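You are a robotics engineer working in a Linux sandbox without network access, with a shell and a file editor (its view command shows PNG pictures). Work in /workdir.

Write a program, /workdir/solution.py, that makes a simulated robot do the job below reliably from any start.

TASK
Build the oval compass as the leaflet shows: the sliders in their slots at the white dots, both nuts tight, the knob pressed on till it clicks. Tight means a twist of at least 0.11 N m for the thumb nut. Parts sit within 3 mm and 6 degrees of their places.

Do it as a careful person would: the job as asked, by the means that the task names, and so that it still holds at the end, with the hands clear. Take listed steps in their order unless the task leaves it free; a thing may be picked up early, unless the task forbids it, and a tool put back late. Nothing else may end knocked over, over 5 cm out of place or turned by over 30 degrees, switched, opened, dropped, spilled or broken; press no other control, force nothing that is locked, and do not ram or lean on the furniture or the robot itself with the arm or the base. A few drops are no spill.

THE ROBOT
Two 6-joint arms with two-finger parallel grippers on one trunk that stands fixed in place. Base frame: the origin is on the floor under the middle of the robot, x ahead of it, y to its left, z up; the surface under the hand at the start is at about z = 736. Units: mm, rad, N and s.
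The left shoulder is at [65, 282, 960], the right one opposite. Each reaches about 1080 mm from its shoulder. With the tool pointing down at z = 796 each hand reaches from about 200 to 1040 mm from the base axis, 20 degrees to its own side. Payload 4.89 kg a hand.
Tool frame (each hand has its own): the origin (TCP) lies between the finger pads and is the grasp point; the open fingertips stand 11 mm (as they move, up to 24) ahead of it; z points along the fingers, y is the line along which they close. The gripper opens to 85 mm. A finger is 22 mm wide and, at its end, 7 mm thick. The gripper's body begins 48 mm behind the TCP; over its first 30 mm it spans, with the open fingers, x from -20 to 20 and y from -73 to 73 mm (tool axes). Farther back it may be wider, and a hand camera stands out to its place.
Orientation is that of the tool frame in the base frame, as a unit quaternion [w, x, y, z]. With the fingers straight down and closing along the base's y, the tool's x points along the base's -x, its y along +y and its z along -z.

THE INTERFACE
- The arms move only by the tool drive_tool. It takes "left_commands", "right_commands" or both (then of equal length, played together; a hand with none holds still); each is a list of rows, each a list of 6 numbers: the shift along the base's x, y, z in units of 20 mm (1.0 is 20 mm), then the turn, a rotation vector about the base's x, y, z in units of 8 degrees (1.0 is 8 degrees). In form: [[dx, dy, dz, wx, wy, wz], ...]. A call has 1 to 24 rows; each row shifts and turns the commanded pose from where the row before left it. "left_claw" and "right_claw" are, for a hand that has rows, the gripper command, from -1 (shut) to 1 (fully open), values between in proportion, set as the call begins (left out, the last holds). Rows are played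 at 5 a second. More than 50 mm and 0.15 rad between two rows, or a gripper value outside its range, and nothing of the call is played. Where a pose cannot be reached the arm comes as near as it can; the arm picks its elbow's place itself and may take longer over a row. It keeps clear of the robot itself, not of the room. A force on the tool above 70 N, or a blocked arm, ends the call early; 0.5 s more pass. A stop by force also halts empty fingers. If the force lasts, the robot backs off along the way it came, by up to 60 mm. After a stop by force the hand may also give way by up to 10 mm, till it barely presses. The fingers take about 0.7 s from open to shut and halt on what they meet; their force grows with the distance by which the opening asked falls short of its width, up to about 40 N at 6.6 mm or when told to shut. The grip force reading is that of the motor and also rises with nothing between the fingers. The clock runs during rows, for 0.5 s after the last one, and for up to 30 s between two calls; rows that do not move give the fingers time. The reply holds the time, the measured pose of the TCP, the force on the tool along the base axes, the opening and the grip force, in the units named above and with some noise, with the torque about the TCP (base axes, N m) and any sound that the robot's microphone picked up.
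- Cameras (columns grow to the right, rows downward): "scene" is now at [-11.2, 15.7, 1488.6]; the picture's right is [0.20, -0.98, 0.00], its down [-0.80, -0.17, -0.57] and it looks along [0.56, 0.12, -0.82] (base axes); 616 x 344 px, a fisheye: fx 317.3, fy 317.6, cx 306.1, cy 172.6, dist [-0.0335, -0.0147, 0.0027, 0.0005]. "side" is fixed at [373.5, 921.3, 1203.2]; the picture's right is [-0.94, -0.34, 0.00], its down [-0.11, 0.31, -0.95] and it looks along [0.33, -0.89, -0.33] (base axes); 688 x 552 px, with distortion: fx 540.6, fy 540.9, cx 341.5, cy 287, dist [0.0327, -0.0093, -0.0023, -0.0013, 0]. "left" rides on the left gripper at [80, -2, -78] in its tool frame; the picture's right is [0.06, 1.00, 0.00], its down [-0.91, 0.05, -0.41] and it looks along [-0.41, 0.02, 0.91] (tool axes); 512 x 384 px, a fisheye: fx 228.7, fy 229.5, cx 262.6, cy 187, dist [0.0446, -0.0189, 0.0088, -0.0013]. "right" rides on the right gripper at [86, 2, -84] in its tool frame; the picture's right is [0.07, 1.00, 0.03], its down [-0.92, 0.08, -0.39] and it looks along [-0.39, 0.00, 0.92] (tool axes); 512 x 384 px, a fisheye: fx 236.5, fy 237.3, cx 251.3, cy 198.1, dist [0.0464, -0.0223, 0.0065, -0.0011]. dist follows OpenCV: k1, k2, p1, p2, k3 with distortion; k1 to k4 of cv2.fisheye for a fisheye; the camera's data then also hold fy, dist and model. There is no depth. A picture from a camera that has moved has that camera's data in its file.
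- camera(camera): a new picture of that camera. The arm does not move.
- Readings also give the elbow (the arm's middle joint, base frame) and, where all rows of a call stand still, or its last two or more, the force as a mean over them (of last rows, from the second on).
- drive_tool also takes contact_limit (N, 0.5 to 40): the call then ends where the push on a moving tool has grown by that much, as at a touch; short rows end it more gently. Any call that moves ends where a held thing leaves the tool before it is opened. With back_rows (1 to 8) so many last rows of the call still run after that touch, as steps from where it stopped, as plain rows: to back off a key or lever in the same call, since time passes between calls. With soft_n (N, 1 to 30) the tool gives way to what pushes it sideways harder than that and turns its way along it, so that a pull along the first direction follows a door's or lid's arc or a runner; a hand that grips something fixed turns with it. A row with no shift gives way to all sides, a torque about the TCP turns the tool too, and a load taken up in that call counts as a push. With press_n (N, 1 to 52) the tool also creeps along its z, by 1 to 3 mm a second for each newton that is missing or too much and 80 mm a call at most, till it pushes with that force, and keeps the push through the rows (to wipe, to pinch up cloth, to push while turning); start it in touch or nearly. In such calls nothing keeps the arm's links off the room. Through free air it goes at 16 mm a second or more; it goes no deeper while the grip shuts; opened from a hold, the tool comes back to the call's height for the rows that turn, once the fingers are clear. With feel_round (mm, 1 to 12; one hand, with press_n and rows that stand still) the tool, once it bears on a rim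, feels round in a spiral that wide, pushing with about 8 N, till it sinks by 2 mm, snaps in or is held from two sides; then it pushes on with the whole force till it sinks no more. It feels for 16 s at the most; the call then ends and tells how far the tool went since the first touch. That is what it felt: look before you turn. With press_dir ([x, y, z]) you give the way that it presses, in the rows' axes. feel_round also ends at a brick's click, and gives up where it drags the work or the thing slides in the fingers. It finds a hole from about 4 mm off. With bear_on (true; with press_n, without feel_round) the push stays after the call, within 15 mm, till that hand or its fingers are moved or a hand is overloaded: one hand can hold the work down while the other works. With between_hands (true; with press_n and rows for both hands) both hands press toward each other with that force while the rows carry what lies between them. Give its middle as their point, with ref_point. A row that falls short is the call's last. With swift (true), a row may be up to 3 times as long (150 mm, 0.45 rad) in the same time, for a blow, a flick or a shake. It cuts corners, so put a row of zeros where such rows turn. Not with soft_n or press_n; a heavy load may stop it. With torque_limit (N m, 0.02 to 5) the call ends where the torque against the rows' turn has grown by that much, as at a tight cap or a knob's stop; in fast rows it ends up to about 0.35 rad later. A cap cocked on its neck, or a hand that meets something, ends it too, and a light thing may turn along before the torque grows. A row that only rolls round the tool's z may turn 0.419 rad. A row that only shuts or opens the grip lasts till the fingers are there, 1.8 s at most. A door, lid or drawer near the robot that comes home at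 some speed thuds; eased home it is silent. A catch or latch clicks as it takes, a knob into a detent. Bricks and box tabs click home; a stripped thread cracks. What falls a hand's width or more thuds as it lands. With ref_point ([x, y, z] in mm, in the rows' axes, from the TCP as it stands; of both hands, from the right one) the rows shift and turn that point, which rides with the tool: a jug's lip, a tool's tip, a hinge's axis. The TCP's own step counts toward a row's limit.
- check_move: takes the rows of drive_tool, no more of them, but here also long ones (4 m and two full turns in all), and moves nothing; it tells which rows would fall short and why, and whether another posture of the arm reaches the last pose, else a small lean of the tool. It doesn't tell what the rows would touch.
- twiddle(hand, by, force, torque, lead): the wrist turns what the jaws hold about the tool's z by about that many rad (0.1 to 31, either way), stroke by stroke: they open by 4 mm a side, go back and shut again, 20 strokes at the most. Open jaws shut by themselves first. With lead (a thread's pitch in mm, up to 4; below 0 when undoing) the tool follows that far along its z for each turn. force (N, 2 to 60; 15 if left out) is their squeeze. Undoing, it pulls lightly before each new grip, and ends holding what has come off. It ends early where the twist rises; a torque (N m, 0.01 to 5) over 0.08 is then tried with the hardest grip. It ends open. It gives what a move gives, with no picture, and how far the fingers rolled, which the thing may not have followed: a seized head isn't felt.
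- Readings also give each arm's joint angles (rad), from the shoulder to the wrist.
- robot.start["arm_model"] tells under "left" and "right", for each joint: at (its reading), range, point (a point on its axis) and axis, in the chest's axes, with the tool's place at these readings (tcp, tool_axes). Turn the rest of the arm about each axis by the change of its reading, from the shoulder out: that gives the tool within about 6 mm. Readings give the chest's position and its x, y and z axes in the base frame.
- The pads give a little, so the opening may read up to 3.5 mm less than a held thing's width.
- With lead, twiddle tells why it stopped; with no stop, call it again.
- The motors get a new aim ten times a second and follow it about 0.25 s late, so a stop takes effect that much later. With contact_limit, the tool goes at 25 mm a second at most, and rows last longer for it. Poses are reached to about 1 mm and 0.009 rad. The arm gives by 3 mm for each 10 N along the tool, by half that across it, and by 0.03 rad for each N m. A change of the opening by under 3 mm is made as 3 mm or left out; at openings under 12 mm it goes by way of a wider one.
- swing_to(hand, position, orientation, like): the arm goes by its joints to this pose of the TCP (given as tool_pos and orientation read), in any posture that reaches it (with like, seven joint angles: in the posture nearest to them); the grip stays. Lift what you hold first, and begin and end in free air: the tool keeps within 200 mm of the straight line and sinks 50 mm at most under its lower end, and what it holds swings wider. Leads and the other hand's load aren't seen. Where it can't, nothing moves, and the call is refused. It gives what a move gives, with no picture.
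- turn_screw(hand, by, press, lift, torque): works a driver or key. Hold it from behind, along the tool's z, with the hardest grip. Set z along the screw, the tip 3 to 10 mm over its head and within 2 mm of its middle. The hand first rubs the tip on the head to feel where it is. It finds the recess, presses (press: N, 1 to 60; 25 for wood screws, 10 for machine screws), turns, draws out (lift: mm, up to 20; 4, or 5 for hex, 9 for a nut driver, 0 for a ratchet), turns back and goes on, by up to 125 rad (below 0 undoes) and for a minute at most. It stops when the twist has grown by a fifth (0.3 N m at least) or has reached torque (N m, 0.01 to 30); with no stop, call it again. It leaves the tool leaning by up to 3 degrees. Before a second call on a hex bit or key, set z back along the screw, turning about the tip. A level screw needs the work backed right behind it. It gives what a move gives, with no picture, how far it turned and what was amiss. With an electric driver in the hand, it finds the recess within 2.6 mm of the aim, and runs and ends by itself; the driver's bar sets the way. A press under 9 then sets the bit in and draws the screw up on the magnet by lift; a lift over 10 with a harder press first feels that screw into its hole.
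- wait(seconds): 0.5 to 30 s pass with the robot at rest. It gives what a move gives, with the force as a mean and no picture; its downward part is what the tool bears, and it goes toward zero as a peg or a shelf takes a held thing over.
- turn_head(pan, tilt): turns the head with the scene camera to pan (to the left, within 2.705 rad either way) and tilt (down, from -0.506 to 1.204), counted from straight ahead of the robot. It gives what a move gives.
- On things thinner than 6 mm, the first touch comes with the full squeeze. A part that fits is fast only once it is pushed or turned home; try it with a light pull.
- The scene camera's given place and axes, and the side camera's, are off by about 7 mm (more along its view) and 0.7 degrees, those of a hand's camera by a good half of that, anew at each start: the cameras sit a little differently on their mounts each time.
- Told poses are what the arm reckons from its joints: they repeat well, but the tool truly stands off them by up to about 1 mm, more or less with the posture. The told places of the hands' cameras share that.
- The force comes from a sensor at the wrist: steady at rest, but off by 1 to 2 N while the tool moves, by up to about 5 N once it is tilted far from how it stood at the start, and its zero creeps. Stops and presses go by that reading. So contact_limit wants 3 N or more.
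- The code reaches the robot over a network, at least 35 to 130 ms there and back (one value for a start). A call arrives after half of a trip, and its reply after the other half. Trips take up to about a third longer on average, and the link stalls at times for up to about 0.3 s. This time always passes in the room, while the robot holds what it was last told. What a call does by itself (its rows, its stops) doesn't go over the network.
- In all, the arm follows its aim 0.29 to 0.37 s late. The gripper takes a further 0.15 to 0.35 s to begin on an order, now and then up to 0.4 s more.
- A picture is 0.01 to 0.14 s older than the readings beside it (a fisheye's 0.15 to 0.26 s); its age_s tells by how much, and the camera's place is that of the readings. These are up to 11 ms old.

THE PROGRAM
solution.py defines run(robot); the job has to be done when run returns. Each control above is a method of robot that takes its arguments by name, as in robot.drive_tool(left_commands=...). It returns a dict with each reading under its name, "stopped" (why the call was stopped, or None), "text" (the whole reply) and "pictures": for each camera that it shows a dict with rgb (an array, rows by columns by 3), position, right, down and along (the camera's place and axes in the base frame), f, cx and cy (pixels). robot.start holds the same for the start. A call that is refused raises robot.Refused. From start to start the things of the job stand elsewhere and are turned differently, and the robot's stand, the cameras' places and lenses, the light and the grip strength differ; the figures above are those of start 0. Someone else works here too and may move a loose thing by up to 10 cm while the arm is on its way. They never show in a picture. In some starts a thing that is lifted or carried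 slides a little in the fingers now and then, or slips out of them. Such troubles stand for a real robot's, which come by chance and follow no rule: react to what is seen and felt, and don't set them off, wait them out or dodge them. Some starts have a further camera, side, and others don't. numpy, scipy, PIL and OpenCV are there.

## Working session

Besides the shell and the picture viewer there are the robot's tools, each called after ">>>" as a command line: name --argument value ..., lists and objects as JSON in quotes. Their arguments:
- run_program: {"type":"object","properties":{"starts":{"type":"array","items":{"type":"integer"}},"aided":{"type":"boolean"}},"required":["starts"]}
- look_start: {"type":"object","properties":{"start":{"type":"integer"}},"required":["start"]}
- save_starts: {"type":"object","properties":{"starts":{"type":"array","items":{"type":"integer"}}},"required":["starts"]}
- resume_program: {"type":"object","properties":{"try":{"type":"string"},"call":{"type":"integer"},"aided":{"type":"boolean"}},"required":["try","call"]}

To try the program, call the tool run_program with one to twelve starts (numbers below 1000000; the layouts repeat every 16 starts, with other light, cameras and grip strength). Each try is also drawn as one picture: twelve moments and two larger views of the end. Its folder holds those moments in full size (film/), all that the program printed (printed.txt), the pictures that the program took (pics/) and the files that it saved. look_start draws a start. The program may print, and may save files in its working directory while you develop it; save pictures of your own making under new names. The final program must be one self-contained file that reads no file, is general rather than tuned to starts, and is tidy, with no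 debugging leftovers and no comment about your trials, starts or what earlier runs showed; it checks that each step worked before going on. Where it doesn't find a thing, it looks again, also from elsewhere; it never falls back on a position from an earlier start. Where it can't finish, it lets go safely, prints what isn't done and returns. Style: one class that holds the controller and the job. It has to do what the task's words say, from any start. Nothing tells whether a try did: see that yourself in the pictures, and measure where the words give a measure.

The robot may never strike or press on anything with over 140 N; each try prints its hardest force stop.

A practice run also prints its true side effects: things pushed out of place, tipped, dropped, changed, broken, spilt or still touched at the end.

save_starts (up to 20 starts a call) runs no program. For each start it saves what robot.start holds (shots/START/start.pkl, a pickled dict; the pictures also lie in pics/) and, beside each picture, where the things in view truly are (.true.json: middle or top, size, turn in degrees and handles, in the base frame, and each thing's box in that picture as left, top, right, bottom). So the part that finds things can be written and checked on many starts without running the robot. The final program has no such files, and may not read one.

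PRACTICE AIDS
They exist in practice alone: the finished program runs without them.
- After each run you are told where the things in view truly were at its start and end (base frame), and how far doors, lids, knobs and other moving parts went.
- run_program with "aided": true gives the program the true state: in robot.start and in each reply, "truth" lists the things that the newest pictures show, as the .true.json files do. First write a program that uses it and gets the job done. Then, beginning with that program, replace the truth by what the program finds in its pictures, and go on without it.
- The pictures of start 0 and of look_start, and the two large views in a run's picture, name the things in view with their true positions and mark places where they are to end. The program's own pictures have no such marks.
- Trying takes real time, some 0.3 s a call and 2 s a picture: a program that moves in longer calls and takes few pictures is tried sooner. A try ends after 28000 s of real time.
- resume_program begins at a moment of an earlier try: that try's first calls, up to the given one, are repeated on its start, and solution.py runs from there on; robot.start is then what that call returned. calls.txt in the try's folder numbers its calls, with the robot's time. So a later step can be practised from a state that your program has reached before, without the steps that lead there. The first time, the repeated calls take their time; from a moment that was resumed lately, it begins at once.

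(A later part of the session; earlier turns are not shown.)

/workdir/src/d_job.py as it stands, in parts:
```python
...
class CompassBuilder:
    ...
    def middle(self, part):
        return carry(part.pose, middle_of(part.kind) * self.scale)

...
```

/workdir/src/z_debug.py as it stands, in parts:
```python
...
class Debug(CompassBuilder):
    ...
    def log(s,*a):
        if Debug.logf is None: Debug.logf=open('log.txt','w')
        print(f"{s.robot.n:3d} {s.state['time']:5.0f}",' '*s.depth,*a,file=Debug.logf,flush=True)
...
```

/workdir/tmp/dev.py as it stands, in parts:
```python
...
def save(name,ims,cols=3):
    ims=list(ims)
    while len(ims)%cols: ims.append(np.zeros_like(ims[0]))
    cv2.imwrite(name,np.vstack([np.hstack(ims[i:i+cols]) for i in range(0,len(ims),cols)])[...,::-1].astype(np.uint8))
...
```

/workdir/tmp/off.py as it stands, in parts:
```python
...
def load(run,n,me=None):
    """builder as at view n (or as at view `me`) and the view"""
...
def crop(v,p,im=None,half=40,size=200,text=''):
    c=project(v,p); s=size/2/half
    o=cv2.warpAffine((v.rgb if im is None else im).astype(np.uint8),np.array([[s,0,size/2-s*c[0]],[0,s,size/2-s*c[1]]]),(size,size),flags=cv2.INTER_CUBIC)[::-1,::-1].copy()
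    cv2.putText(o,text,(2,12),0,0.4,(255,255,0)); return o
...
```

>>> run_program --starts '[324,325,326,327,328,329,330,331,332,333,334,335]'

```text
start 324: the program ran to its end; ended at 2929 s after 1390 calls; force stops 0; side effects: none; picture: runs/043_start324/film.png
truly, at the start (base frame, mm): slotted disc middle [929.0, 183.0, 746.0], turned -69.0 degrees; stud slider middle [893.0, 20.0, 752.0], turned 40.0 degrees; stud slider middle [849.0, -106.0, 752.0], turned 139.0 degrees; drawing arm middle [738.0, 336.0, 753.0], turned -74.0 degrees; collared pencil middle [1024.0, -67.0, 787.0], turned -5.0 degrees; thumb nut middle [797.0, 109.0, 745.0], turned -39.0 degrees; thumb nut middle [827.0, 16.0, 745.0], turned -56.0 degrees; guide knob middle [886.0, -51.0, 747.0], turned 83.0 degrees; set case middle [807.0, -383.0, 743.0], turned -90.0 degrees; set case middle [808.0, -470.0, 743.0], turned -90.0 degrees; arm rest middle [793.0, 417.0, 747.0], turned -62.0 degrees; stem cap middle [830.0, 595.0, 765.0], turned -31.0 degrees; stem cap middle [799.0, 613.0, 765.0], turned -31.0 degrees; case lid middle [1029.0, -363.0, 746.0], turned -89.0 degrees
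truly, at the end (base frame, mm): slotted disc middle [678.0, 99.0, 746.0], turned -69.0 degrees; stud slider middle [643.0, 87.0, 759.0], turned 20.0 degrees; stud slider middle [688.0, 74.0, 759.0], turned -69.0 degrees; drawing arm middle [738.0, 336.0, 753.0], turned -74.0 degrees; collared pencil middle [1024.0, -67.0, 787.0], turned -5.0 degrees; thumb nut middle [755.0, -50.0, 745.0], turned -62.0 degrees; thumb nut middle [827.0, 16.0, 745.0], turned -56.0 degrees; guide knob middle [886.0, -51.0, 747.0], turned 83.0 degrees; stem cap middle [768.0, 631.0, 765.0], turned -31.0 degrees; stem cap middle [799.0, 613.0, 765.0], turned -31.0 degrees; set case middle [808.0, -470.0, 743.0], turned -90.0 degrees
second slider: the jaws did not close on the slider
arm: the arm is not to be found
arm: the arm is not to be found
arm: the arm is not to be found
arm: the arm is not to be found
arm: the arm is not to be found
arm: the arm is not to be found
arm: the arm is not to be found
arm: the arm is not to be found
arm: the arm is not to be found
arm: the arm is not to be found
arm: the arm is not to be found
arm: the arm is not to be found
Not done: arm, first nut, second nut, knob, pencil
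views 610 real 1865 cpu 246

start 325: the program ran to its end; ended at 835 s after 384 calls; force stops 0; side effects: none; picture: runs/043_start325/film.png
truly, at the start (base frame, mm): slotted disc middle [708.0, 170.0, 747.0], turned 75.0 degrees; stud slider middle [675.0, -106.0, 754.0], turned 128.0 degrees; stud slider middle [536.0, -68.0, 754.0], turned -170.0 degrees; drawing arm middle [892.0, 179.0, 748.0], turned -90.0 degrees; collared pencil middle [844.0, -90.0, 791.0], turned -107.0 degrees; thumb nut middle [852.0, 48.0, 746.0], turned 0.0 degrees; thumb nut middle [708.0, -32.0, 746.0], turned -162.0 degrees; guide knob middle [865.0, -1.0, 748.0], turned 77.0 degrees; arm rest middle [744.0, 351.0, 748.0], turned -101.0 degrees; stem cap middle [626.0, 458.0, 767.0], turned -40.0 degrees; stem cap middle [654.0, 492.0, 767.0], turned -40.0 degrees; stem cap middle [598.0, 482.0, 767.0], turned -40.0 degrees; lead tube middle [826.0, 516.0, 781.0], turned -56.0 degrees; stem cap middle [626.0, 515.0, 767.0], turned -40.0 degrees; peg block middle [612.0, 498.0, 752.0], turned -40.0 degrees; pencil holder middle [844.0, -90.0, 757.0], turned -107.0 degrees
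truly, at the end (base frame, mm): slotted disc middle [658.0, 123.0, 747.0], turned 80.0 degrees; stud slider middle [697.0, 116.0, 761.0], turned 170.0 degrees; stud slider middle [663.0, 151.0, 761.0], turned -100.0 degrees; drawing arm middle [648.0, 168.0, 764.0], turned 133.0 degrees; collared pencil middle [599.0, 219.0, 777.0], turned -78.0 degrees; thumb nut middle [697.0, 116.0, 769.0], turned -4.0 degrees; thumb nut middle [663.0, 151.0, 769.0], turned 163.0 degrees; guide knob middle [636.0, 180.0, 773.0], turned 31.0 degrees; stem cap middle [571.0, 505.0, 767.0], turned -40.0 degrees; stem cap middle [599.0, 538.0, 767.0], turned -40.0 degrees; stem cap middle [598.0, 482.0, 767.0], turned -40.0 degrees; stem cap middle [626.0, 515.0, 767.0], turned -40.0 degrees; stem cap middle [626.0, 458.0, 767.0], turned -40.0 degrees; peg block middle [612.0, 498.0, 752.0], turned -40.0 degrees; stem cap middle [654.0, 492.0, 767.0], turned -40.0 degrees; set case middle [698.0, -433.0, 745.0], turned -70.0 degrees
The compass is built.
views 72 real 618 cpu 26

start 326: the program ran to its end; ended at 849 s after 393 calls; force stops 0; side effects: none; picture: runs/043_start326/film.png
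truly, at the start (base frame, mm): slotted disc middle [811.0, 50.0, 755.0], turned -11.0 degrees; stud slider middle [571.0, -112.0, 761.0], turned 165.0 degrees; stud slider middle [629.0, -62.0, 761.0], turned -48.0 degrees; drawing arm middle [856.0, 54.0, 772.0], turned 7.0 degrees; collared pencil middle [866.0, -135.0, 803.0], turned -109.0 degrees; thumb nut middle [688.0, -79.0, 754.0], turned 180.0 degrees; thumb nut middle [711.0, -137.0, 754.0], turned 169.0 degrees; guide knob middle [700.0, 4.0, 756.0], turned -11.0 degrees; stem cap middle [598.0, 446.0, 773.0], turned -97.0 degrees; stem cap middle [642.0, 441.0, 773.0], turned -97.0 degrees; stem cap middle [603.0, 482.0, 773.0], turned -97.0 degrees; stem cap middle [646.0, 476.0, 773.0], turned -97.0 degrees; arm rest middle [777.0, 290.0, 755.0], turned -109.0 degrees; peg block middle [624.0, 479.0, 758.0], turned -97.0 degrees; stem cap middle [607.0, 518.0, 773.0], turned -97.0 degrees; set case middle [680.0, -486.0, 751.0], turned -89.0 degrees
truly, at the end (base frame, mm): slotted disc middle [657.0, 52.0, 755.0], turned -12.0 degrees; stud slider middle [689.0, 45.0, 770.0], turned 165.0 degrees; stud slider middle [648.0, 11.0, 770.0], turned 76.0 degrees; drawing arm middle [706.0, 61.0, 773.0], turned 41.0 degrees; collared pencil middle [765.0, 113.0, 787.0], turned -94.0 degrees; thumb nut middle [648.0, 11.0, 778.0], turned 59.0 degrees; thumb nut middle [689.0, 45.0, 778.0], turned 57.0 degrees; guide knob middle [721.0, 74.0, 783.0], turned 8.0 degrees; stem cap middle [598.0, 446.0, 773.0], turned -97.0 degrees; peg block middle [624.0, 479.0, 758.0], turned -97.0 degrees; stem cap middle [642.0, 441.0, 773.0], turned -97.0 degrees; set case middle [682.0, -573.0, 751.0], turned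 -89.0 degrees; set case middle [680.0, -486.0, 751.0], turned -89.0 degrees; display stand middle [743.0, 721.0, 799.0], turned -79.0 degrees
second slider: the slider left the fingers
The compass is built.
views 76 real 635 cpu 30

start 327: the program ran to its end; ended at 955 s after 424 calls; force stops 0; side effects: none; picture: runs/043_start327/film.png
truly, at the start (base frame, mm): slotted disc middle [881.0, -47.0, 748.0], turned 151.0 degrees; stud slider middle [840.0, -321.0, 755.0], turned -75.0 degrees; stud slider middle [661.0, -180.0, 755.0], turned -137.0 degrees; drawing arm middle [771.0, 11.0, 758.0], turned 152.0 degrees; collared pencil middle [949.0, -315.0, 794.0], turned -83.0 degrees; thumb nut middle [836.0, -230.0, 747.0], turned -112.0 degrees; thumb nut middle [1005.0, -148.0, 747.0], turned 57.0 degrees; guide knob middle [888.0, -315.0, 749.0], turned -86.0 degrees; set case middle [754.0, -603.0, 745.0], turned -89.0 degrees; set case middle [725.0, -702.0, 745.0], turned -81.0 degrees; pencil holder middle [949.0, -315.0, 758.0], turned -83.0 degrees; stem cap middle [835.0, 284.0, 767.0], turned -114.0 degrees
truly, at the end (base frame, mm): slotted disc middle [733.0, -28.0, 748.0], turned 157.0 degrees; stud slider middle [705.0, -16.0, 763.0], turned -25.0 degrees; stud slider middle [749.0, 10.0, 763.0], turned -114.0 degrees; drawing arm middle [684.0, -28.0, 765.0], turned -150.0 degrees; collared pencil middle [619.0, -65.0, 779.0], turned -30.0 degrees; thumb nut middle [705.0, -16.0, 771.0], turned 53.0 degrees; thumb nut middle [749.0, 10.0, 771.0], turned -128.0 degrees; guide knob middle [669.0, -37.0, 775.0], turned -58.0 degrees; set case middle [754.0, -603.0, 745.0], turned -89.0 degrees; set case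 middle [725.0, -702.0, 745.0], turned -81.0 degrees
first nut: the jaws did not close on the nut
pencil: the pencil left the fingers
The compass is built.
views 79 real 716 cpu 30

start 328: the program ran to its end; ended at 893 s after 426 calls; force stops 0; side effects: none; picture: runs/043_start328/film.png
truly, at the start (base frame, mm): slotted disc middle [846.0, 106.0, 743.0], turned -137.0 degrees; stud slider middle [869.0, -54.0, 750.0], turned 35.0 degrees; stud slider middle [699.0, -215.0, 750.0], turned 33.0 degrees; drawing arm middle [750.0, 104.0, 747.0], turned -77.0 degrees; collared pencil middle [928.0, -158.0, 790.0], turned -78.0 degrees; thumb nut middle [772.0, -56.0, 742.0], turned 144.0 degrees; thumb nut middle [802.0, -183.0, 742.0], turned -51.0 degrees; guide knob middle [588.0, 64.0, 744.0], turned 87.0 degrees; set case middle [649.0, -449.0, 740.0], turned -84.0 degrees; stem cap middle [724.0, 450.0, 762.0], turned -131.0 degrees; stem cap middle [691.0, 479.0, 762.0], turned -131.0 degrees; arm rest middle [813.0, 322.0, 743.0], turned -76.0 degrees; stem cap middle [748.0, 477.0, 762.0], turned -131.0 degrees; stem cap middle [715.0, 506.0, 762.0], turned -131.0 degrees; peg block middle [731.0, 491.0, 747.0], turned -131.0 degrees; stem cap middle [771.0, 504.0, 762.0], turned -131.0 degrees
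truly, at the end (base frame, mm): slotted disc middle [706.0, 49.0, 743.0], turned -136.0 degrees; stud slider middle [677.0, 79.0, 758.0], turned -48.0 degrees; stud slider middle [684.0, 27.0, 758.0], turned 44.0 degrees; drawing arm middle [687.0, 3.0, 761.0], turned -83.0 degrees; collared pencil middle [697.0, -72.0, 775.0], turned -46.0 degrees; thumb nut middle [677.0, 79.0, 766.0], turned 142.0 degrees; thumb nut middle [684.0, 27.0, 766.0], turned -71.0 degrees; guide knob middle [689.0, -15.0, 770.0], turned 126.0 degrees; set case middle [662.0, -549.0, 740.0], turned -95.0 degrees; set case middle [649.0, -449.0, 740.0], turned -84.0 degrees; stem cap middle [691.0, 479.0, 762.0], turned -131.0 degrees; stem cap middle [715.0, 506.0, 762.0], turned -131.0 degrees; stem cap middle [738.0, 533.0, 762.0], turned -131.0 degrees; stem cap middle [724.0, 450.0, 762.0], turned -131.0 degrees; peg block middle [731.0, 491.0, 747.0], turned -131.0 degrees; stem cap middle [748.0, 477.0, 762.0], turned -131.0 degrees
The compass is built.
views 75 real 667 cpu 29

start 329: the program ran to its end; ended at 1061 s after 470 calls; force stops 0; side effects: none; picture: runs/043_start329/film.png
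truly, at the start (base frame, mm): slotted disc middle [499.0, 215.0, 752.0], turned 152.0 degrees; stud slider middle [671.0, 161.0, 758.0], turned -10.0 degrees; stud slider middle [797.0, 106.0, 758.0], turned 165.0 degrees; drawing arm middle [852.0, 235.0, 753.0], turned -70.0 degrees; collared pencil middle [844.0, 54.0, 795.0], turned -71.0 degrees; thumb nut middle [524.0, 69.0, 751.0], turned -105.0 degrees; thumb nut middle [705.0, 3.0, 751.0], turned -104.0 degrees; guide knob middle [640.0, 218.0, 753.0], turned 5.0 degrees; arm rest middle [662.0, 413.0, 753.0], turned -82.0 degrees; stem cap middle [597.0, 577.0, 772.0], turned -88.0 degrees; stem cap middle [553.0, 575.0, 772.0], turned -88.0 degrees; stem cap middle [596.0, 613.0, 772.0], turned -88.0 degrees; lead tube middle [801.0, 571.0, 784.0], turned -134.0 degrees; lead tube middle [771.0, 600.0, 784.0], turned -134.0 degrees; stem cap middle [552.0, 611.0, 772.0], turned -88.0 degrees; lead tube middle [741.0, 630.0, 784.0], turned -134.0 degrees
truly, at the end (base frame, mm): slotted disc middle [529.0, 198.0, 752.0], turned 151.0 degrees; stud slider middle [548.0, 232.0, 766.0], turned 60.0 degrees; stud slider middle [505.0, 211.0, 766.0], turned 150.0 degrees; drawing arm middle [484.0, 202.0, 768.0], turned -155.0 degrees; collared pencil middle [421.0, 173.0, 781.0], turned -110.0 degrees; thumb nut middle [548.0, 232.0, 773.0], turned -174.0 degrees; thumb nut middle [505.0, 211.0, 773.0], turned -171.0 degrees; guide knob middle [469.0, 195.0, 777.0], turned -128.0 degrees; stem cap middle [553.0, 575.0, 772.0], turned -88.0 degrees; stem cap middle [552.0, 611.0, 772.0], turned -88.0 degrees; stem cap middle [597.0, 577.0, 772.0], turned -88.0 degrees; stem cap middle [596.0, 613.0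, 772.0], turned -88.0 degrees; peg block middle [574.0, 612.0, 757.0], turned -88.0 degrees; stem cap middle [595.0, 649.0, 772.0], turned -88.0 degrees; arm rest middle [662.0, 413.0, 753.0], turned -82.0 degrees; set case middle [694.0, -426.0, 750.0], turned -84.0 degrees
disc: a move ended early: stopped in row 8 (left hand): the force on the tool changed by as much as was asked; the commanded pose now lies on the row's line, as far along as the tool got
pencil: the pencil does not go into its place
pencil: the fingers met something on their way to the pencil
pencil: the fingers met something on their way to the pencil
The compass is built.
views 91 real 785 cpu 34

start 330: the program ran to its end; ended at 2229 s after 1089 calls; force stops 0; side effects: none; picture: runs/043_start330/film.png
truly, at the start (base frame, mm): slotted disc middle [820.0, 2.0, 750.0], turned -106.0 degrees; stud slider middle [758.0, -121.0, 756.0], turned -167.0 degrees; stud slider middle [757.0, -229.0, 756.0], turned -90.0 degrees; drawing arm middle [775.0, 212.0, 750.0], turned 152.0 degrees; collared pencil middle [834.0, -122.0, 793.0], turned -103.0 degrees; thumb nut middle [572.0, -34.0, 749.0], turned 83.0 degrees; thumb nut middle [655.0, -34.0, 749.0], turned 163.0 degrees; guide knob middle [636.0, -85.0, 751.0], turned -173.0 degrees; set case middle [640.0, -448.0, 747.0], turned -93.0 degrees; case lid middle [824.0, -510.0, 750.0], turned -98.0 degrees; set case middle [590.0, -562.0, 747.0], turned -86.0 degrees; stem cap middle [666.0, 478.0, 769.0], turned -92.0 degrees; lead tube middle [802.0, 418.0, 780.0], turned -74.0 degrees; stem cap middle [710.0, 477.0, 769.0], turned -92.0 degrees; lead tube middle [791.0, 460.0, 780.0], turned -74.0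 degrees; pencil holder middle [834.0, -122.0, 759.0], turned -103.0 degrees
truly, at the end (base frame, mm): slotted disc middle [680.0, 73.0, 750.0], turned -106.0 degrees; stud slider middle [643.0, 84.0, 763.0], turned 164.0 degrees; stud slider middle [672.0, 46.0, 763.0], turned 76.0 degrees; drawing arm middle [654.0, 231.0, 753.0], turned -1.0 degrees; collared pencil middle [834.0, -122.0, 793.0], turned -103.0 degrees; thumb nut middle [572.0, -34.0, 749.0], turned 83.0 degrees; thumb nut middle [655.0, -34.0, 749.0], turned 163.0 degrees; guide knob middle [636.0, -85.0, 751.0], turned -173.0 degrees; set case middle [590.0, -562.0, 747.0], turned -86.0 degrees; stem cap middle [669.0, 550.0, 769.0], turned -92.0 degrees; stem cap middle [668.0, 514.0, 769.0], turned -92.0 degrees; stem cap middle [666.0, 478.0, 769.0], turned -92.0 degrees; set case middle [640.0, -448.0, 747.0], turned -93.0 degrees; peg block middle [690.0, 513.0, 754.0], turned -92.0 degrees; stem cap middle [713.0, 548.0, 769.0], turned -92.0 degrees; stem cap middle [711.0, 512.0, 769.0], turned -92.0 degrees
second slider: the jaws did not close on the slider
arm: the arm left the fingers
arm: the jaws did not close on the arm
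arm: the arm is not to be found
arm: the arm is not to be found
arm: the arm is not to be found
arm: the arm is not to be found
arm: the arm is not to be found
arm: the arm is not to be found
arm: the arm is not to be found
arm: the arm is not to be found
arm: the arm is not to be found
arm: the arm is not to be found
Not done: arm, first nut, second nut, knob, pencil
views 469 real 1459 cpu 185

start 331: the program ran to its end; ended at 851 s after 407 calls; force stops 0; side effects: none; picture: runs/043_start331/film.png
truly, at the start (base frame, mm): slotted disc middle [814.0, 137.0, 749.0], turned -135.0 degrees; stud slider middle [774.0, -171.0, 755.0], turned -129.0 degrees; stud slider middle [588.0, -127.0, 755.0], turned 103.0 degrees; drawing arm middle [769.0, -5.0, 754.0], turned -92.0 degrees; collared pencil middle [938.0, -41.0, 796.0], turned -109.0 degrees; thumb nut middle [730.0, -16.0, 748.0], turned -155.0 degrees; thumb nut middle [843.0, -72.0, 748.0], turned -149.0 degrees; guide knob middle [584.0, 19.0, 750.0], turned 52.0 degrees; stem cap middle [627.0, 476.0, 767.0], turned -123.0 degrees; stem cap middle [590.0, 500.0, 767.0], turned -123.0 degrees; stem cap middle [647.0, 506.0, 767.0], turned -123.0 degrees; stem cap middle [610.0, 530.0, 767.0], turned -123.0 degrees; peg block middle [628.0, 518.0, 752.0], turned -123.0 degrees; set case middle [747.0, -406.0, 745.0], turned -92.0 degrees; stem cap middle [666.0, 536.0, 767.0], turned -123.0 degrees; stem cap middle [630.0, 560.0, 767.0], turned -123.0 degrees
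truly, at the end (base frame, mm): slotted disc middle [655.0, 106.0, 749.0], turned -114.0 degrees; stud slider middle [618.0, 123.0, 764.0], turned 157.0 degrees; stud slider middle [642.0, 77.0, 764.0], turned 63.0 degrees; drawing arm middle [654.0, 55.0, 766.0], turned -62.0 degrees; collared pencil middle [690.0, -12.0, 781.0], turned -92.0 degrees; thumb nut middle [618.0, 123.0, 772.0], turned -173.0 degrees; thumb nut middle [642.0, 77.0, 772.0], turned -154.0 degrees; guide knob middle [663.0, 39.0, 776.0], turned 84.0 degrees; stem cap middle [590.0, 500.0, 767.0], turned -123.0 degrees; stem cap middle [610.0, 530.0, 767.0], turned -123.0 degrees; stem cap middle [630.0, 560.0, 767.0], turned -123.0 degrees; stem cap middle [627.0, 476.0, 767.0], turned -123.0 degrees; stem cap middle [647.0, 506.0, 767.0], turned -123.0 degrees; peg block middle [628.0, 518.0, 752.0], turned -123.0 degrees; stem cap middle [666.0, 536.0, 767.0], turned -123.0 degrees; lead tube middle [776.0, 482.0, 778.0], turned -31.0 degrees
The compass is built.
views 75 real 640 cpu 30

start 332: the program ran to its end; ended at 878 s after 400 calls; force stops 0; side effects: none; picture: runs/043_start332/film.png
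truly, at the start (base frame, mm): slotted disc middle [891.0, 87.0, 740.0], turned -39.0 degrees; stud slider middle [674.0, 38.0, 746.0], turned -86.0 degrees; stud slider middle [789.0, -214.0, 746.0], turned -49.0 degrees; drawing arm middle [830.0, 21.0, 752.0], turned -117.0 degrees; collared pencil middle [874.0, -156.0, 786.0], turned -89.0 degrees; thumb nut middle [634.0, -53.0, 739.0], turned -54.0 degrees; thumb nut middle [867.0, -263.0, 739.0], turned 83.0 degrees; guide knob middle [687.0, -55.0, 741.0], turned 55.0 degrees; stem cap middle [662.0, 398.0, 758.0], turned -46.0 degrees; stem cap middle [637.0, 424.0, 758.0], turned -46.0 degrees; stem cap middle [612.0, 450.0, 758.0], turned -46.0 degrees; stem cap middle [694.0, 428.0, 758.0], turned -46.0 degrees; peg block middle [653.0, 439.0, 743.0], turned -46.0 degrees; stem cap middle [669.0, 454.0, 758.0], turned -46.0 degrees; arm rest middle [775.0, 314.0, 740.0], turned -98.0 degrees; stem cap middle [644.0, 480.0, 758.0], turned -46.0 degrees
truly, at the end (base frame, mm): slotted disc middle [600.0, 173.0, 740.0], turned -66.0 degrees; stud slider middle [563.0, 156.0, 755.0], turned -156.0 degrees; stud slider middle [613.0, 145.0, 754.0], turned 112.0 degrees; drawing arm middle [636.0, 139.0, 757.0], turned -13.0 degrees; collared pencil middle [709.0, 121.0, 771.0], turned -60.0 degrees; thumb nut middle [563.0, 156.0, 763.0], turned 157.0 degrees; thumb nut middle [613.0, 145.0, 762.0], turned -57.0 degrees; guide knob middle [654.0, 135.0, 767.0], turned 167.0 degrees; stem cap middle [612.0, 450.0, 758.0], turned -46.0 degrees; stem cap middle [644.0, 480.0, 758.0], turned -46.0 degrees; stem cap middle [637.0, 424.0, 758.0], turned -46.0 degrees; peg block middle [653.0, 439.0,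 743.0], turned -46.0 degrees; stem cap middle [662.0, 398.0, 758.0], turned -46.0 degrees; set case middle [710.0, -479.0, 736.0], turned -85.0 degrees; set case middle [718.0, -581.0, 736.0], turned -95.0 degrees; lead tube middle [777.0, 510.0, 773.0], turned -82.0 degrees
The compass is built.
views 74 real 647 cpu 29

start 333: the program ran to its end; ended at 984 s after 444 calls; force stops 0; side effects: none; picture: runs/043_start333/film.png
truly, at the start (base frame, mm): slotted disc middle [762.0, 190.0, 753.0], turned -39.0 degrees; stud slider middle [601.0, 20.0, 760.0], turned -4.0 degrees; stud slider middle [761.0, -82.0, 760.0], turned -89.0 degrees; drawing arm middle [847.0, 231.0, 765.0], turned -2.0 degrees; collared pencil middle [881.0, -13.0, 800.0], turned -83.0 degrees; thumb nut middle [953.0, 149.0, 752.0], turned -89.0 degrees; thumb nut middle [800.0, -133.0, 752.0], turned -13.0 degrees; guide knob middle [782.0, 33.0, 754.0], turned -4.0 degrees; set case middle [811.0, -345.0, 750.0], turned -91.0 degrees; pencil holder middle [881.0, -13.0, 763.0], turned -83.0 degrees; set case middle [792.0, -455.0, 750.0], turned -82.0 degrees; case lid middle [1009.0, -333.0, 752.0], turned -93.0 degrees
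truly, at the end (base frame, mm): slotted disc middle [652.0, 126.0, 753.0], turned -96.0 degrees; stud slider middle [612.0, 130.0, 768.0], turned -6.0 degrees; stud slider middle [650.0, 95.0, 768.0], turned -96.0 degrees; drawing arm middle [667.0, 78.0, 770.0], turned -43.0 degrees; collared pencil middle [722.0, 27.0, 784.0], turned -87.0 degrees; thumb nut middle [612.0, 130.0, 776.0], turned 48.0 degrees; thumb nut middle [650.0, 95.0, 776.0], turned 110.0 degrees; guide knob middle [680.0, 66.0, 780.0], turned -76.0 degrees; peg block middle [718.0, 554.0, 757.0], turned -61.0 degrees; stem cap middle [755.0, 533.0, 772.0], turned -61.0 degrees; set case middle [792.0, -455.0, 750.0], turned -82.0 degrees
first nut: the jaws did not close on the nut
The compass is built.
views 81 real 727 cpu 31

start 334: the program ran to its end; ended at 852 s after 388 calls; force stops 0; side effects: none; picture: runs/043_start334/film.png
truly, at the start (base frame, mm): slotted disc middle [583.0, 26.0, 754.0], turned -14.0 degrees; stud slider middle [664.0, -72.0, 760.0], turned 120.0 degrees; stud slider middle [718.0, -104.0, 760.0], turned 63.0 degrees; drawing arm middle [877.0, -10.0, 754.0], turned -1.0 degrees; collared pencil middle [915.0, -150.0, 798.0], turned -62.0 degrees; thumb nut middle [789.0, -124.0, 753.0], turned 100.0 degrees; thumb nut middle [633.0, -126.0, 753.0], turned 60.0 degrees; guide knob middle [735.0, 25.0, 758.0], turned -68.0 degrees; set case middle [654.0, -465.0, 751.0], turned -100.0 degrees; set case middle [649.0, -576.0, 751.0], turned -85.0 degrees; arm rest middle [803.0, 228.0, 755.0], turned -108.0 degrees; case lid middle [870.0, -508.0, 753.0], turned -81.0 degrees; stem cap middle [713.0, 425.0, 773.0], turned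 -125.0 degrees; stem cap middle [676.0, 450.0, 773.0], turned -125.0 degrees; stem cap middle [733.0, 455.0, 773.0], turned -125.0 degrees
truly, at the end (base frame, mm): slotted disc middle [583.0, 22.0, 754.0], turned -5.0 degrees; stud slider middle [580.0, -17.0, 768.0], turned -96.0 degrees; stud slider middle [612.0, 20.0, 768.0], turned -5.0 degrees; drawing arm middle [627.0, 37.0, 770.0], turned 48.0 degrees; collared pencil middle [675.0, 91.0, 784.0], turned -71.0 degrees; thumb nut middle [612.0, 20.0, 775.0], turned -103.0 degrees; thumb nut middle [580.0, -17.0, 775.0], turned -153.0 degrees; guide knob middle [639.0, 50.0, 780.0], turned -64.0 degrees; set case middle [649.0, -576.0, 751.0], turned -85.0 degrees; set case middle [654.0, -465.0, 751.0], turned -100.0 degrees; stem cap middle [676.0, 450.0, 773.0], turned -125.0 degrees; stem cap middle [697.0, 480.0, 773.0], turned -125.0 degrees; stem cap middle [718.0, 509.0, 773.0], turned -125.0 degrees; stem cap middle [713.0, 425.0, 773.0], turned -125.0 degrees; peg block middle [715.0, 467.0, 758.0], turned -125.0 degrees; stem cap middle [733.0, 455.0, 773.0], turned -125.0 degrees
pencil: the pencil left the fingers
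pencil: the pencil left the fingers
The compass is built.
views 72 real 650 cpu 27

start 335: the program ran to its end; ended at 959 s after 441 calls; force stops 0; side effects: none; picture: runs/043_start335/film.png
truly, at the start (base frame, mm): slotted disc middle [785.0, -10.0, 746.0], turned -29.0 degrees; stud slider middle [643.0, -165.0, 751.0], turned 97.0 degrees; stud slider middle [670.0, -97.0, 751.0], turned 126.0 degrees; drawing arm middle [679.0, 205.0, 758.0], turned 116.0 degrees; collared pencil middle [910.0, -200.0, 788.0], turned -79.0 degrees; thumb nut middle [653.0, -43.0, 745.0], turned -26.0 degrees; thumb nut middle [626.0, 51.0, 745.0], turned -140.0 degrees; guide knob middle [738.0, -197.0, 746.0], turned -44.0 degrees; arm rest middle [704.0, 222.0, 747.0], turned -123.0 degrees; set case middle [652.0, -520.0, 743.0], turned -91.0 degrees; stem cap middle [611.0, 394.0, 765.0], turned -87.0 degrees; stem cap middle [655.0, 397.0, 765.0], turned -87.0 degrees; stem cap middle [609.0, 430.0, 765.0], turned -87.0 degrees; stem cap middle [653.0, 432.0, 765.0], turned -87.0 degrees; peg block middle [631.0, 431.0, 750.0], turned -87.0 degrees; stem cap middle [607.0, 466.0, 765.0], turned -87.0 degrees
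truly, at the end (base frame, mm): slotted disc middle [732.0, 25.0, 746.0], turned -60.0 degrees; stud slider middle [747.0, 1.0, 759.0], turned 119.0 degrees; stud slider middle [700.0, 6.0, 759.0], turned -150.0 degrees; drawing arm middle [768.0, -2.0, 761.0], turned -7.0 degrees; collared pencil middle [836.0, -10.0, 774.0], turned -50.0 degrees; thumb nut middle [700.0, 6.0, 766.0], turned -131.0 degrees; thumb nut middle [747.0, 1.0, 766.0], turned 140.0 degrees; guide knob middle [784.0, -4.0, 770.0], turned -102.0 degrees; set case middle [652.0, -520.0, 743.0], turned -91.0 degrees; peg block middle [631.0, 431.0, 750.0], turned -87.0 degrees; stem cap middle [655.0, 397.0, 765.0], turned -87.0 degrees; set case middle [670.0, -605.0, 743.0], turned -91.0 degrees; display stand middle [799.0, 650.0, 791.0], turned -124.0 degrees
second slider: the slider left the fingers
knob: the jaws did not close on the knob
The compass is built.
views 81 real 722 cpu 29
```

```bash
cd /workdir && cat tmp/lg; grep -nE "arm" runs/043_start324/log.txt | grep -vE "^\d+:$" | cut -c1-210 | head -60
```

```text
#!/bin/bash
# lg run from to [exclude-regex] [width]
awk -v a=$2 -v b=$3 '$1+0>=a && $1+0<=b' /workdir/runs/$1/log.txt | grep -Ev "^ *[0-9]+ +[0-9]+ +(${4:-fit |snap|sight_part|align})" | sed -E 's/ +/ /g; s/stopped in row [0-9]+ \([a-z ]+\): //; s/the force on the tool changed by.*/TOUCH/; s/None \{.contact_limit.: 4\}/c4/; s/\[ /[/g; s/ \]/]/g' | cut -c1-${5:-170}
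25:      arm <[743.3 352.7   0. ] h99.3 t0.0>
187:179   397   sight_part (v51, arm) -> None 
189:181   399   sight_part (v52, arm) -> None 
191:183   402   sight_part (v53, arm) -> sight(0.90 [735. 342.   8.]) 
193:185   405   sight_part (v54, arm) -> None 
195:187   407   sight_part (v55, arm) -> None 
197:189   410   sight_part (v56, arm) -> None 
210:      arm <[ 820.8 -470.1   -0. ] h-8.7 t0.0>
216:208   455   sight_part (v65, arm) -> None 
218:210   458   sight_part (v66, arm) -> None 
220:212   462   sight_part (v67, arm) -> None 
222:214   466   sight_part (v68, arm) -> None 
235:      arm <[736.7 338.2  -0. ] h104.4 t0.0>
241:234   512   sight_part (v77, arm) -> None 
243:236   514   sight_part (v78, arm) -> None 
245:238   517   sight_part (v79, arm) -> sight(0.89 [735. 341.   8.]) 
247:240   520   sight_part (v80, arm) -> None 
249:242   522   sight_part (v81, arm) -> None 
251:244   525   sight_part (v82, arm) -> None 
264:      arm <[729.1 372.5  -0. ] h101.4 t0.0>
269:261   560  fit_arm () RAISED the arm is not to be found
272:266   575    sight_part (v91, arm) -> None 
274:268   578    sight_part (v92, arm) -> None 
276:270   580    sight_part (v93, arm) -> sight(0.86 [731. 352.   8.]) 
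278:272   583    sight_part (v94, arm) -> None 
280:274   586    sight_part (v95, arm) -> None 
282:276   588    sight_part (v96, arm) -> None 
295:      arm <[727.7 373.   -0. ] h103.9 t0.0>
301:296   638    sight_part (v105, arm) -> None 
303:298   640    sight_part (v106, arm) -> None 
305:300   643    sight_part (v107, arm) -> sight(0.86 [731. 353.   8.]) 
307:302   646    sight_part (v108, arm) -> None 
309:304   648    sight_part (v109, arm) -> None 
311:306   651    sight_part (v110, arm) -> None 
324:      arm <[ 673.  -382.4   -0. ] h93.7 t0.0>
330:325   693    sight_part (v119, arm) -> None 
332:327   697    sight_part (v120, arm) -> None 
334:329   701    sight_part (v121, arm) -> sight(0.40 [ 827. -455.    8.]) 
336:331   706    sight_part (v122, arm) -> None 
338:333   710    sight_part (v123, arm) -> None 
340:335   713    sight_part (v124, arm) -> None 
353:      arm <[ 815.9 -466.6   -0. ] h-5.0 t0.0>
358:352   748   set_aside (arm) RAISED the arm is not to be found
359:352   748  fit_arm () RAISED the arm is not to be found
362:357   765    sight_part (v133, arm) -> None 
364:359   768    sight_part (v134, arm) -> None 
366:361   772    sight_part (v135, arm) -> None 
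368:363   776    sight_part (v136, arm) -> None 
381:      arm <[737.6 348.3  -0. ] h102.4 t0.0>
387:383   820    sight_part (v145, arm) -> None 
389:385   823    sight_part (v146, arm) -> None 
391:387   826    sight_part (v147, arm) -> sight(0.88 [735. 341.   8.]) 
393:389   828    sight_part (v148, arm) -> None 
395:391   831    sight_part (v149, arm) -> None 
397:393   834    sight_part (v150, arm) -> None 
410:      arm <[727.8 374.7  -0. ] h102.5 t0.0>
416:413   881    sight_part (v159, arm) -> None 
418:415   884    sight_part (v160, arm) -> None 
420:417   887    sight_part (v161, arm) -> sight(0.81 [731. 354.   8.]) 
422:419   889    sight_part (v162, arm) -> None grep: warning: stray \ before d
```

```bash
cd /workdir && grep -nE "arm" runs/043_start330/log.txt | grep -v " fit (" | cut -c1-210 | head -50
```

```text
25:      arm <[779.9 216.3   0. ] h152.0 t0.0>
154:146   306   sight_part (v47, arm) -> sight(0.91 [773. 210.   8.]) 
156:148   310   sight_part (v48, arm) -> sight(0.91 [775. 210.   8.]) 
159:148   310   measure (arm, (v47, v48), (sight(0.91 [773. 210.   8.]), sight(0.91 [775. 210.   8.]))) -> True arm <[774.9 211.3   0. ] h152.1 t0.0>
160:148   310   choose_grip (arm, <[684.3  28.7  15.7] h-53.3 t0.0>, 6) -> (left, grip(lean 0 cost 5.0 direct True at [-38.1   0.    1.4])) 
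164:151   319   grasp (arm, grip(lean 0 cost 5.0 direct True at [-37.6  -0.    2.8])) -> None 
171:155   326   see_held (v49) -> None arm <[645.4  86.1  50.9] h-53.6 t2.6>
173:156   330   insert (<[661.2  59.3  42.7] h-53.2 t177.5>, 19.03) RAISED the arm left the fingers
174:156   330  fit_arm () RAISED the arm left the fingers
177:160   338    sight_part (v50, arm) -> sight(0.96 [730.  42.   8.]) 
179:162   340    sight_part (v51, arm) -> sight(0.84 [718.  48.   8.]) 
184:162   340    measure (arm, (v50, v51), (sight(0.96 [730.  42.   8.]), sight(0.84 [718.  48.   8.]))) -> True arm <[720.2  46.3  17.8] h-68.9 t3.4>
185:162   340    choose_grip (arm, None, 6) -> (left, grip(lean 0 cost 3.2 direct False at [-9.5  0.   1.1])) 
189:165   350    grasp (arm, grip(lean 0 cost 3.2 direct False at [-9.7  0.   0.8])) -> None 
194:170   361   set_aside (arm) -> None 
217:184   384   sight_part (v55, arm) -> sight(0.94 [653. 240.   8.]) 
219:186   387   sight_part (v56, arm) -> sight(0.91 [654. 239.   8.]) 
224:186   387   measure (arm, (v55, v56), (sight(0.94 [653. 240.   8.]), sight(0.91 [654. 239.   8.]))) -> True arm <[654.2 235.8   7.8] h-0.9 t48.6>
225:186   387   choose_grip (arm, <[684.6  29.6  15.7] h-52.2 t0.0>, 6) -> (left, grip(lean 0 cost 1.3 direct False at [-9.5  0.   1.4])) 
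229:189   397   grasp (arm, grip(lean 0 cost 1.3 direct False at [-9.5  0.   1.4])) RAISED the jaws did not close on the arm
230:189   397  fit_arm () RAISED the jaws did not close on the arm
233:193   405    sight_part (v57, arm) -> sight(0.52 [652. 237.   8.]) 
235:195   407    sight_part (v58, arm) -> sight(0.49 [654. 237.   8.]) 
240:195   407    measure (arm, (v57, v58), (sight(0.52 [652. 237.   8.]), sight(0.49 [654. 237.   8.]))) -> False arm <[654.3 236.6  -0. ] h179.1 t0.0>
242:197   410    sight_part (v59, arm) -> sight(0.50 [660. 237.   8.]) 
244:199   413    sight_part (v60, arm) -> sight(0.50 [654. 236.   8.]) 
249:199   413    measure (arm, (v59, v60), (sight(0.50 [660. 237.   8.]), sight(0.50 [654. 236.   8.]))) -> False arm <[653.8 236.5  -0. ] h179.2 t0.0>
251:201   416    sight_part (v61, arm) -> sight(0.51 [651. 237.   8.]) 
253:203   419    sight_part (v62, arm) -> sight(0.49 [654. 237.   8.]) 
258:203   419    measure (arm, (v61, v62), (sight(0.51 [651. 237.   8.]), sight(0.49 [654. 237.   8.]))) -> False arm <[653.9 236.6  -0. ] h179.2 t0.0>
271:      arm <[624.3 244.2  -0. ] h178.7 t0.0>
277:222   463    sight_part (v71, arm) -> sight(0.48 [662. 234.   8.]) 
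279:224   466    sight_part (v72, arm) -> sight(0.64 [654. 236.   8.]) 
284:224   466    measure (arm, (v71, v72), (sight(0.48 [662. 234.   8.]), sight(0.64 [654. 236.   8.]))) -> False arm <[653.7 236.1  -0. ] h179.3 t0.0>
286:226   469    sight_part (v73, arm) -> sight(0.76 [655. 238.   8.]) 
288:228   472    sight_part (v74, arm) -> sight(0.63 [654. 236.   8.]) 
293:228   472    measure (arm, (v73, v74), (sight(0.76 [655. 238.   8.]), sight(0.63 [654. 236.   8.]))) -> False arm <[653.8 236.   -0. ] h179.3 t0.0>
295:230   475    sight_part (v75, arm) -> sight(0.51 [660. 235.   8.]) 
297:232   478    sight_part (v76, arm) -> sight(0.64 [654. 236.   8.]) 
302:232   478    measure (arm, (v75, v76), (sight(0.51 [660. 235.   8.]), sight(0.64 [654. 236.   8.]))) -> False arm <[653.9 236.1  -0. ] h179.3 t0.0>
315:      arm <[659.4 246.8  -0. ] h-179.7 t0.0>
321:251   521    sight_part (v85, arm) -> sight(0.54 [651. 236.   8.]) 
323:253   524    sight_part (v86, arm) -> sight(0.49 [654. 237.   8.]) 
328:253   524    measure (arm, (v85, v86), (sight(0.54 [651. 236.   8.]), sight(0.49 [654. 237.   8.]))) -> False arm <[654.1 236.8  -0. ] h179.1 t0.0>
330:255   527    sight_part (v87, arm) -> sight(0.50 [661. 236.   8.]) 
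332:257   530    sight_part (v88, arm) -> sight(0.49 [654. 237.   8.]) 
337:257   530    measure (arm, (v87, v88), (sight(0.50 [661. 236.   8.]), sight(0.49 [654. 237.   8.]))) -> False arm <[653.9 236.8  -0. ] h179.1 t0.0>
339:259   533    sight_part (v89, arm) -> sight(0.51 [651. 237.   8.]) 
341:261   535    sight_part (v90, arm) -> sight(0.50 [655. 236.   8.]) 
346:261   535    measure (arm, (v89, v90), (sight(0.51 [651. 237.   8.]), sight(0.50 [655. 236.   8.]))) -> False arm <[654.7 236.5  -0. ] h179.2 t0.0>
```

```bash
cd /workdir && cat > tmp/a.py <<'EOF'
exec(open('/workdir/tmp/off.py').read())
ims=[]
for n in (51,52,54):
    b,v=load('043_start324',n); ims+= [v.rgb[::-1,::-1]]
for n in (51,52,54):
    b,v=load('043_start324',n); ims+= [np.dstack([sum(m*80 for m in v.masks['arm'])]*3)[::-1,::-1]]
for n in (56,58,72):
    b,v=load('043_start330',n); ims+= [v.rgb[::-1,::-1]]
save('tmp/x.png',ims,3)
EOF
python tmp/a.py; tmp/lg 043_start330 148 190 "fit |snap|sight_part|align|see_disc" | cut -c1-200
```

```text
148 310 measure (arm, (v47, v48), (sight(0.91 [773. 210. 8.]), sight(0.91 [775. 210. 8.]))) -> True arm <[774.9 211.3 0.] h152.1 t0.0>
148 310 choose_grip (arm, <[684.3 28.7 15.7] h-53.3 t0.0>, 6) -> (left, grip(lean 0 cost 5.0 direct True at [-38.1 0. 1.4])) 
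150 317 drive 10 c4 <[808.1 194. 26.6] h152.3 t179.9> F [-0.4, -0.4, 0.2] M 0.01 gap 33.2 
150 317 probe (<[808.5 193.5 25.4] h152.1 t180.0>, 3.00) -> 1.38 
151 319 drive 2 0 {} <[808.2 193.9 26.8] h152.3 t179.6> F [-0.4, -0.4, 0.2] M 0.03 gap 20.6 
151 319 grasp (arm, grip(lean 0 cost 5.0 direct True at [-37.6 -0. 2.8])) -> None 
155 326 see_held (v49) -> None arm <[645.4 86.1 50.9] h-53.6 t2.6>
156 330 drive 11 None {} <[661.3 59.1 81.8] h-53.0 t177.7> F [-0.4, -0.5, 0.0] M 0.02 gap 0.0 the held thing left the tool; the comma 
156 330 insert (<[661.2 59.3 42.7] h-53.2 t177.5>, 19.03) RAISED the arm left the fingers
156 330 fit_arm () RAISED the arm left the fingers
158 333 recover () -> None 
162 340 measure (arm, (v50, v51), (sight(0.96 [730. 42. 8.]), sight(0.84 [718. 48. 8.]))) -> True arm <[720.2 46.3 17.8] h-68.9 t3.4>
162 340 choose_grip (arm, None, 6) -> (left, grip(lean 0 cost 3.2 direct False at [-9.5 0. 1.1])) 
164 348 drive 11 c4 <[717.7 56.5 42.3] h110.9 t176.3> F [-0.6, -0.2, 0.4] M 0.01 gap 32.9 
164 348 probe (<[717.7 56.4 42.6] h111.1 t176.6>, 3.00) -> 0.33 
165 350 drive 2 0 {} <[717.7 56.5 42.3] h110.9 t176.6> F [-0.7, -0.4, 0.3] M 0.01 gap 21.3 
165 350 grasp (arm, grip(lean 0 cost 3.2 direct False at [-9.7 0. 0.8])) -> None 
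166 351 free_spot () -> <[655. 225. 0.] h0.0 t0.0> 
168 358 drive 10 c4 <[645.5 225.8 35.6] h180.0 t179.9> F [-0.3, -0.3, 1.1] M 0.0 gap 20.6 TOUCH
168 358 probe (<[645.3 225. 18.8] h180.0 t180.0>) -> 16.79 
170 361 put_down () -> None 
170 361 set_aside (arm) -> None 
172 364 see_slider (v52, slider, <[0. -40. 8.] h-90.0 t0.0>) -> True slider <[642. 84.1 7.6] h163.6 t0.0>(0.74, 0.45) disc h-106.4
172 364 fit_slider (0) -> None 
174 366 see_slider (v53, slider, <[30. 0. 8.] h0.0 t0.0>) -> True slider <[671.1 44.5 7.6] h-106.3 t0.0>(0.74, 1.66) disc h-106.5
176 372 drive 11 c4 <[671.3 44.6 43.9] h163.7 t179.6> F [-0.6, -0.7, 0.3] M 0.02 gap 16.1 
176 372 probe (<[671.1 44.5 43.4] h163.7 t180.0>, 3.00) -> 0.56 
177 374 drive 2 0 {} <[671.4 44.5 44.1] h163.7 t179.7> F [-0.3, -0.4, 0.8] M 0.01 gap 5.2 
177 374 grasp (slider, ns) -> None 
178 375 drive 2 c4 <[671.7 46. 43.9] h163.7 t179.7> F [-1.2, -0.8, 0.6] M 0.01 gap 5.2 
178 375 probe (<[671.7 46.1 44.1] h163.5 t179.7>) -> 0.24 
180 378 nudge (slider, <[671.3 46.1 7.6] h-106.5 t0.0>, <[0. 0. 12.] h90.0 t0.0>, 6.00) -> None 
182 380 see_slider (v54, slider, <[30. 0. 8.] h0.0 t0.0>) -> True slider <[671.6 46.4 7.6] h-106.1 t0.0>(0.74, 0.28) disc h-106.4
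182 380 fit_slider (1) -> None 
186 387 measure (arm, (v55, v56), (sight(0.94 [653. 240. 8.]), sight(0.91 [654. 239. 8.]))) -> True arm <[654.2 235.8 7.8] h-0.9 t48.6>
186 387 choose_grip (arm, <[684.6 29.6 15.7] h-52.2 t0.0>, 6) -> (left, grip(lean 0 cost 1.3 direct False at [-9.5 0. 1.4])) 
188 395 drive 11 c4 <[645. 235.7 26.] h179.3 t179.8> F [-0.5, -0.2, -0.1] M 0.02 gap 32.9 
188 395 probe (<[644.7 236. 25.4] h179.1 t179.8>, 3.00) -> 0.71 
189 397 drive 2 0 {} <[644.9 235.8 26.] h179.3 t179.8> F [-0.5, -0.3, -0.1] M 0.02 gap 5.6 
189 397 grasp (arm, grip(lean 0 cost 1.3 direct False at [-9.5 0. 1.4])) RAISED the jaws did not close on the arm
189 397 fit_arm () RAISED the jaws did not close on the arm
```

View /workdir/tmp/x.png

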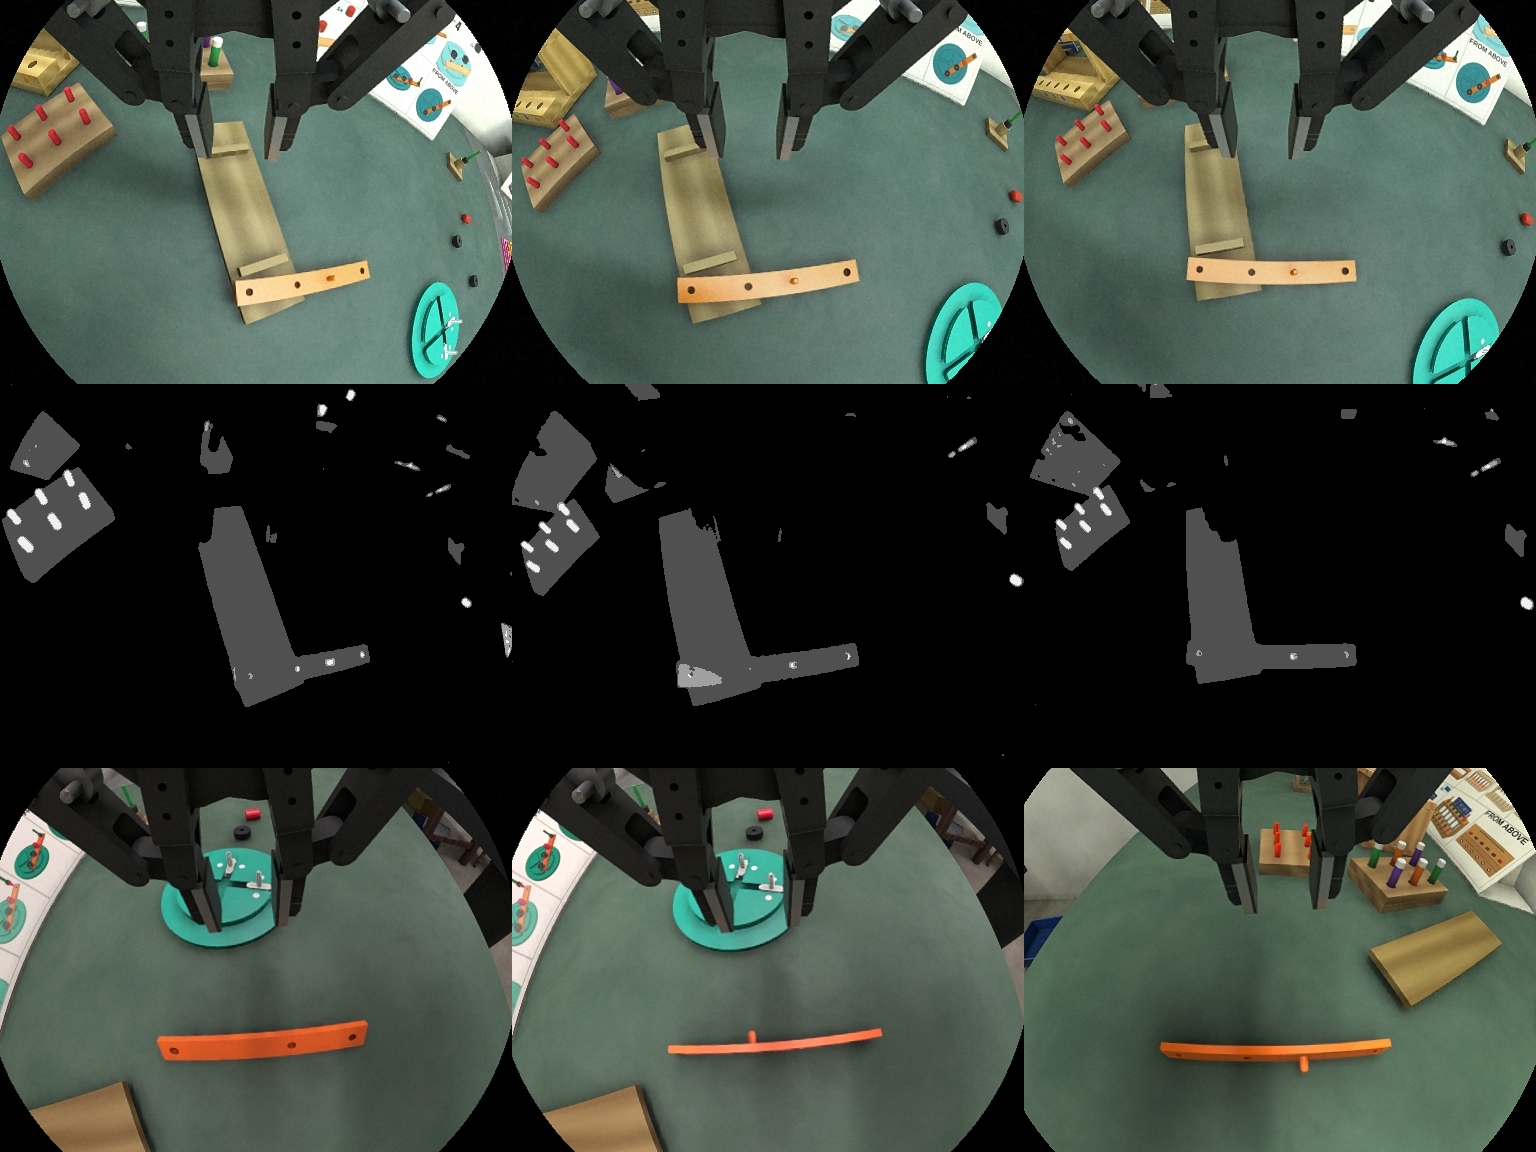

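```bash
cd /workdir && cat > tmp/a.py <<'EOF'
exec(open('/workdir/tmp/off.py').read())
import re
cases=[]
for f in sorted(glob.glob('runs/0[34]*/log.txt')):
    run=f.split('/')[1]; st=int(run.split('start')[1])
    if st%16 in (4,15):
        ns=[int(m) for m in re.findall(r'sight_part \(v(\d+), arm',open(f).read())][:2]
        cases+=[(run,n) for n in ns]
cases+=[('043_start324',n) for n in (53,54,55,56)]
print(cases)
ims=[]
for run,n in cases[-16:]:
    b,v=load(run,n)
    warm=v.masks['arm'][0]
    red=cv2.GaussianBlur(v.rgb[...,0],(0,0),1.0)*warm
    m=red>0.85*cv2.dilate(cv2.erode(red,np.ones((7,7))),np.ones((81,81)))
    p=b.middle(b.arm)
    ims+=[crop(v,p,half=130,size=190,text=f'{run[-3:]} {n}'),crop(v,p,np.dstack([m*255,v.masks['arm'][1]*255,warm*120]),half=130,size=190)]
save('tmp/x.png',ims,8)
EOF
python tmp/a.py
```

```text
[('035_start212', 56), ('035_start212', 57), ('036_start303', 46), ('036_start303', 47), ('036_start308', 50), ('036_start308', 51), ('042_start319', 47), ('042_start319', 48), ('043_start324', 51), ('043_start324', 52), ('043_start335', 53), ('043_start335', 54), ('043_start324', 53), ('043_start324', 54), ('043_start324', 55), ('043_start324', 56)]
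```

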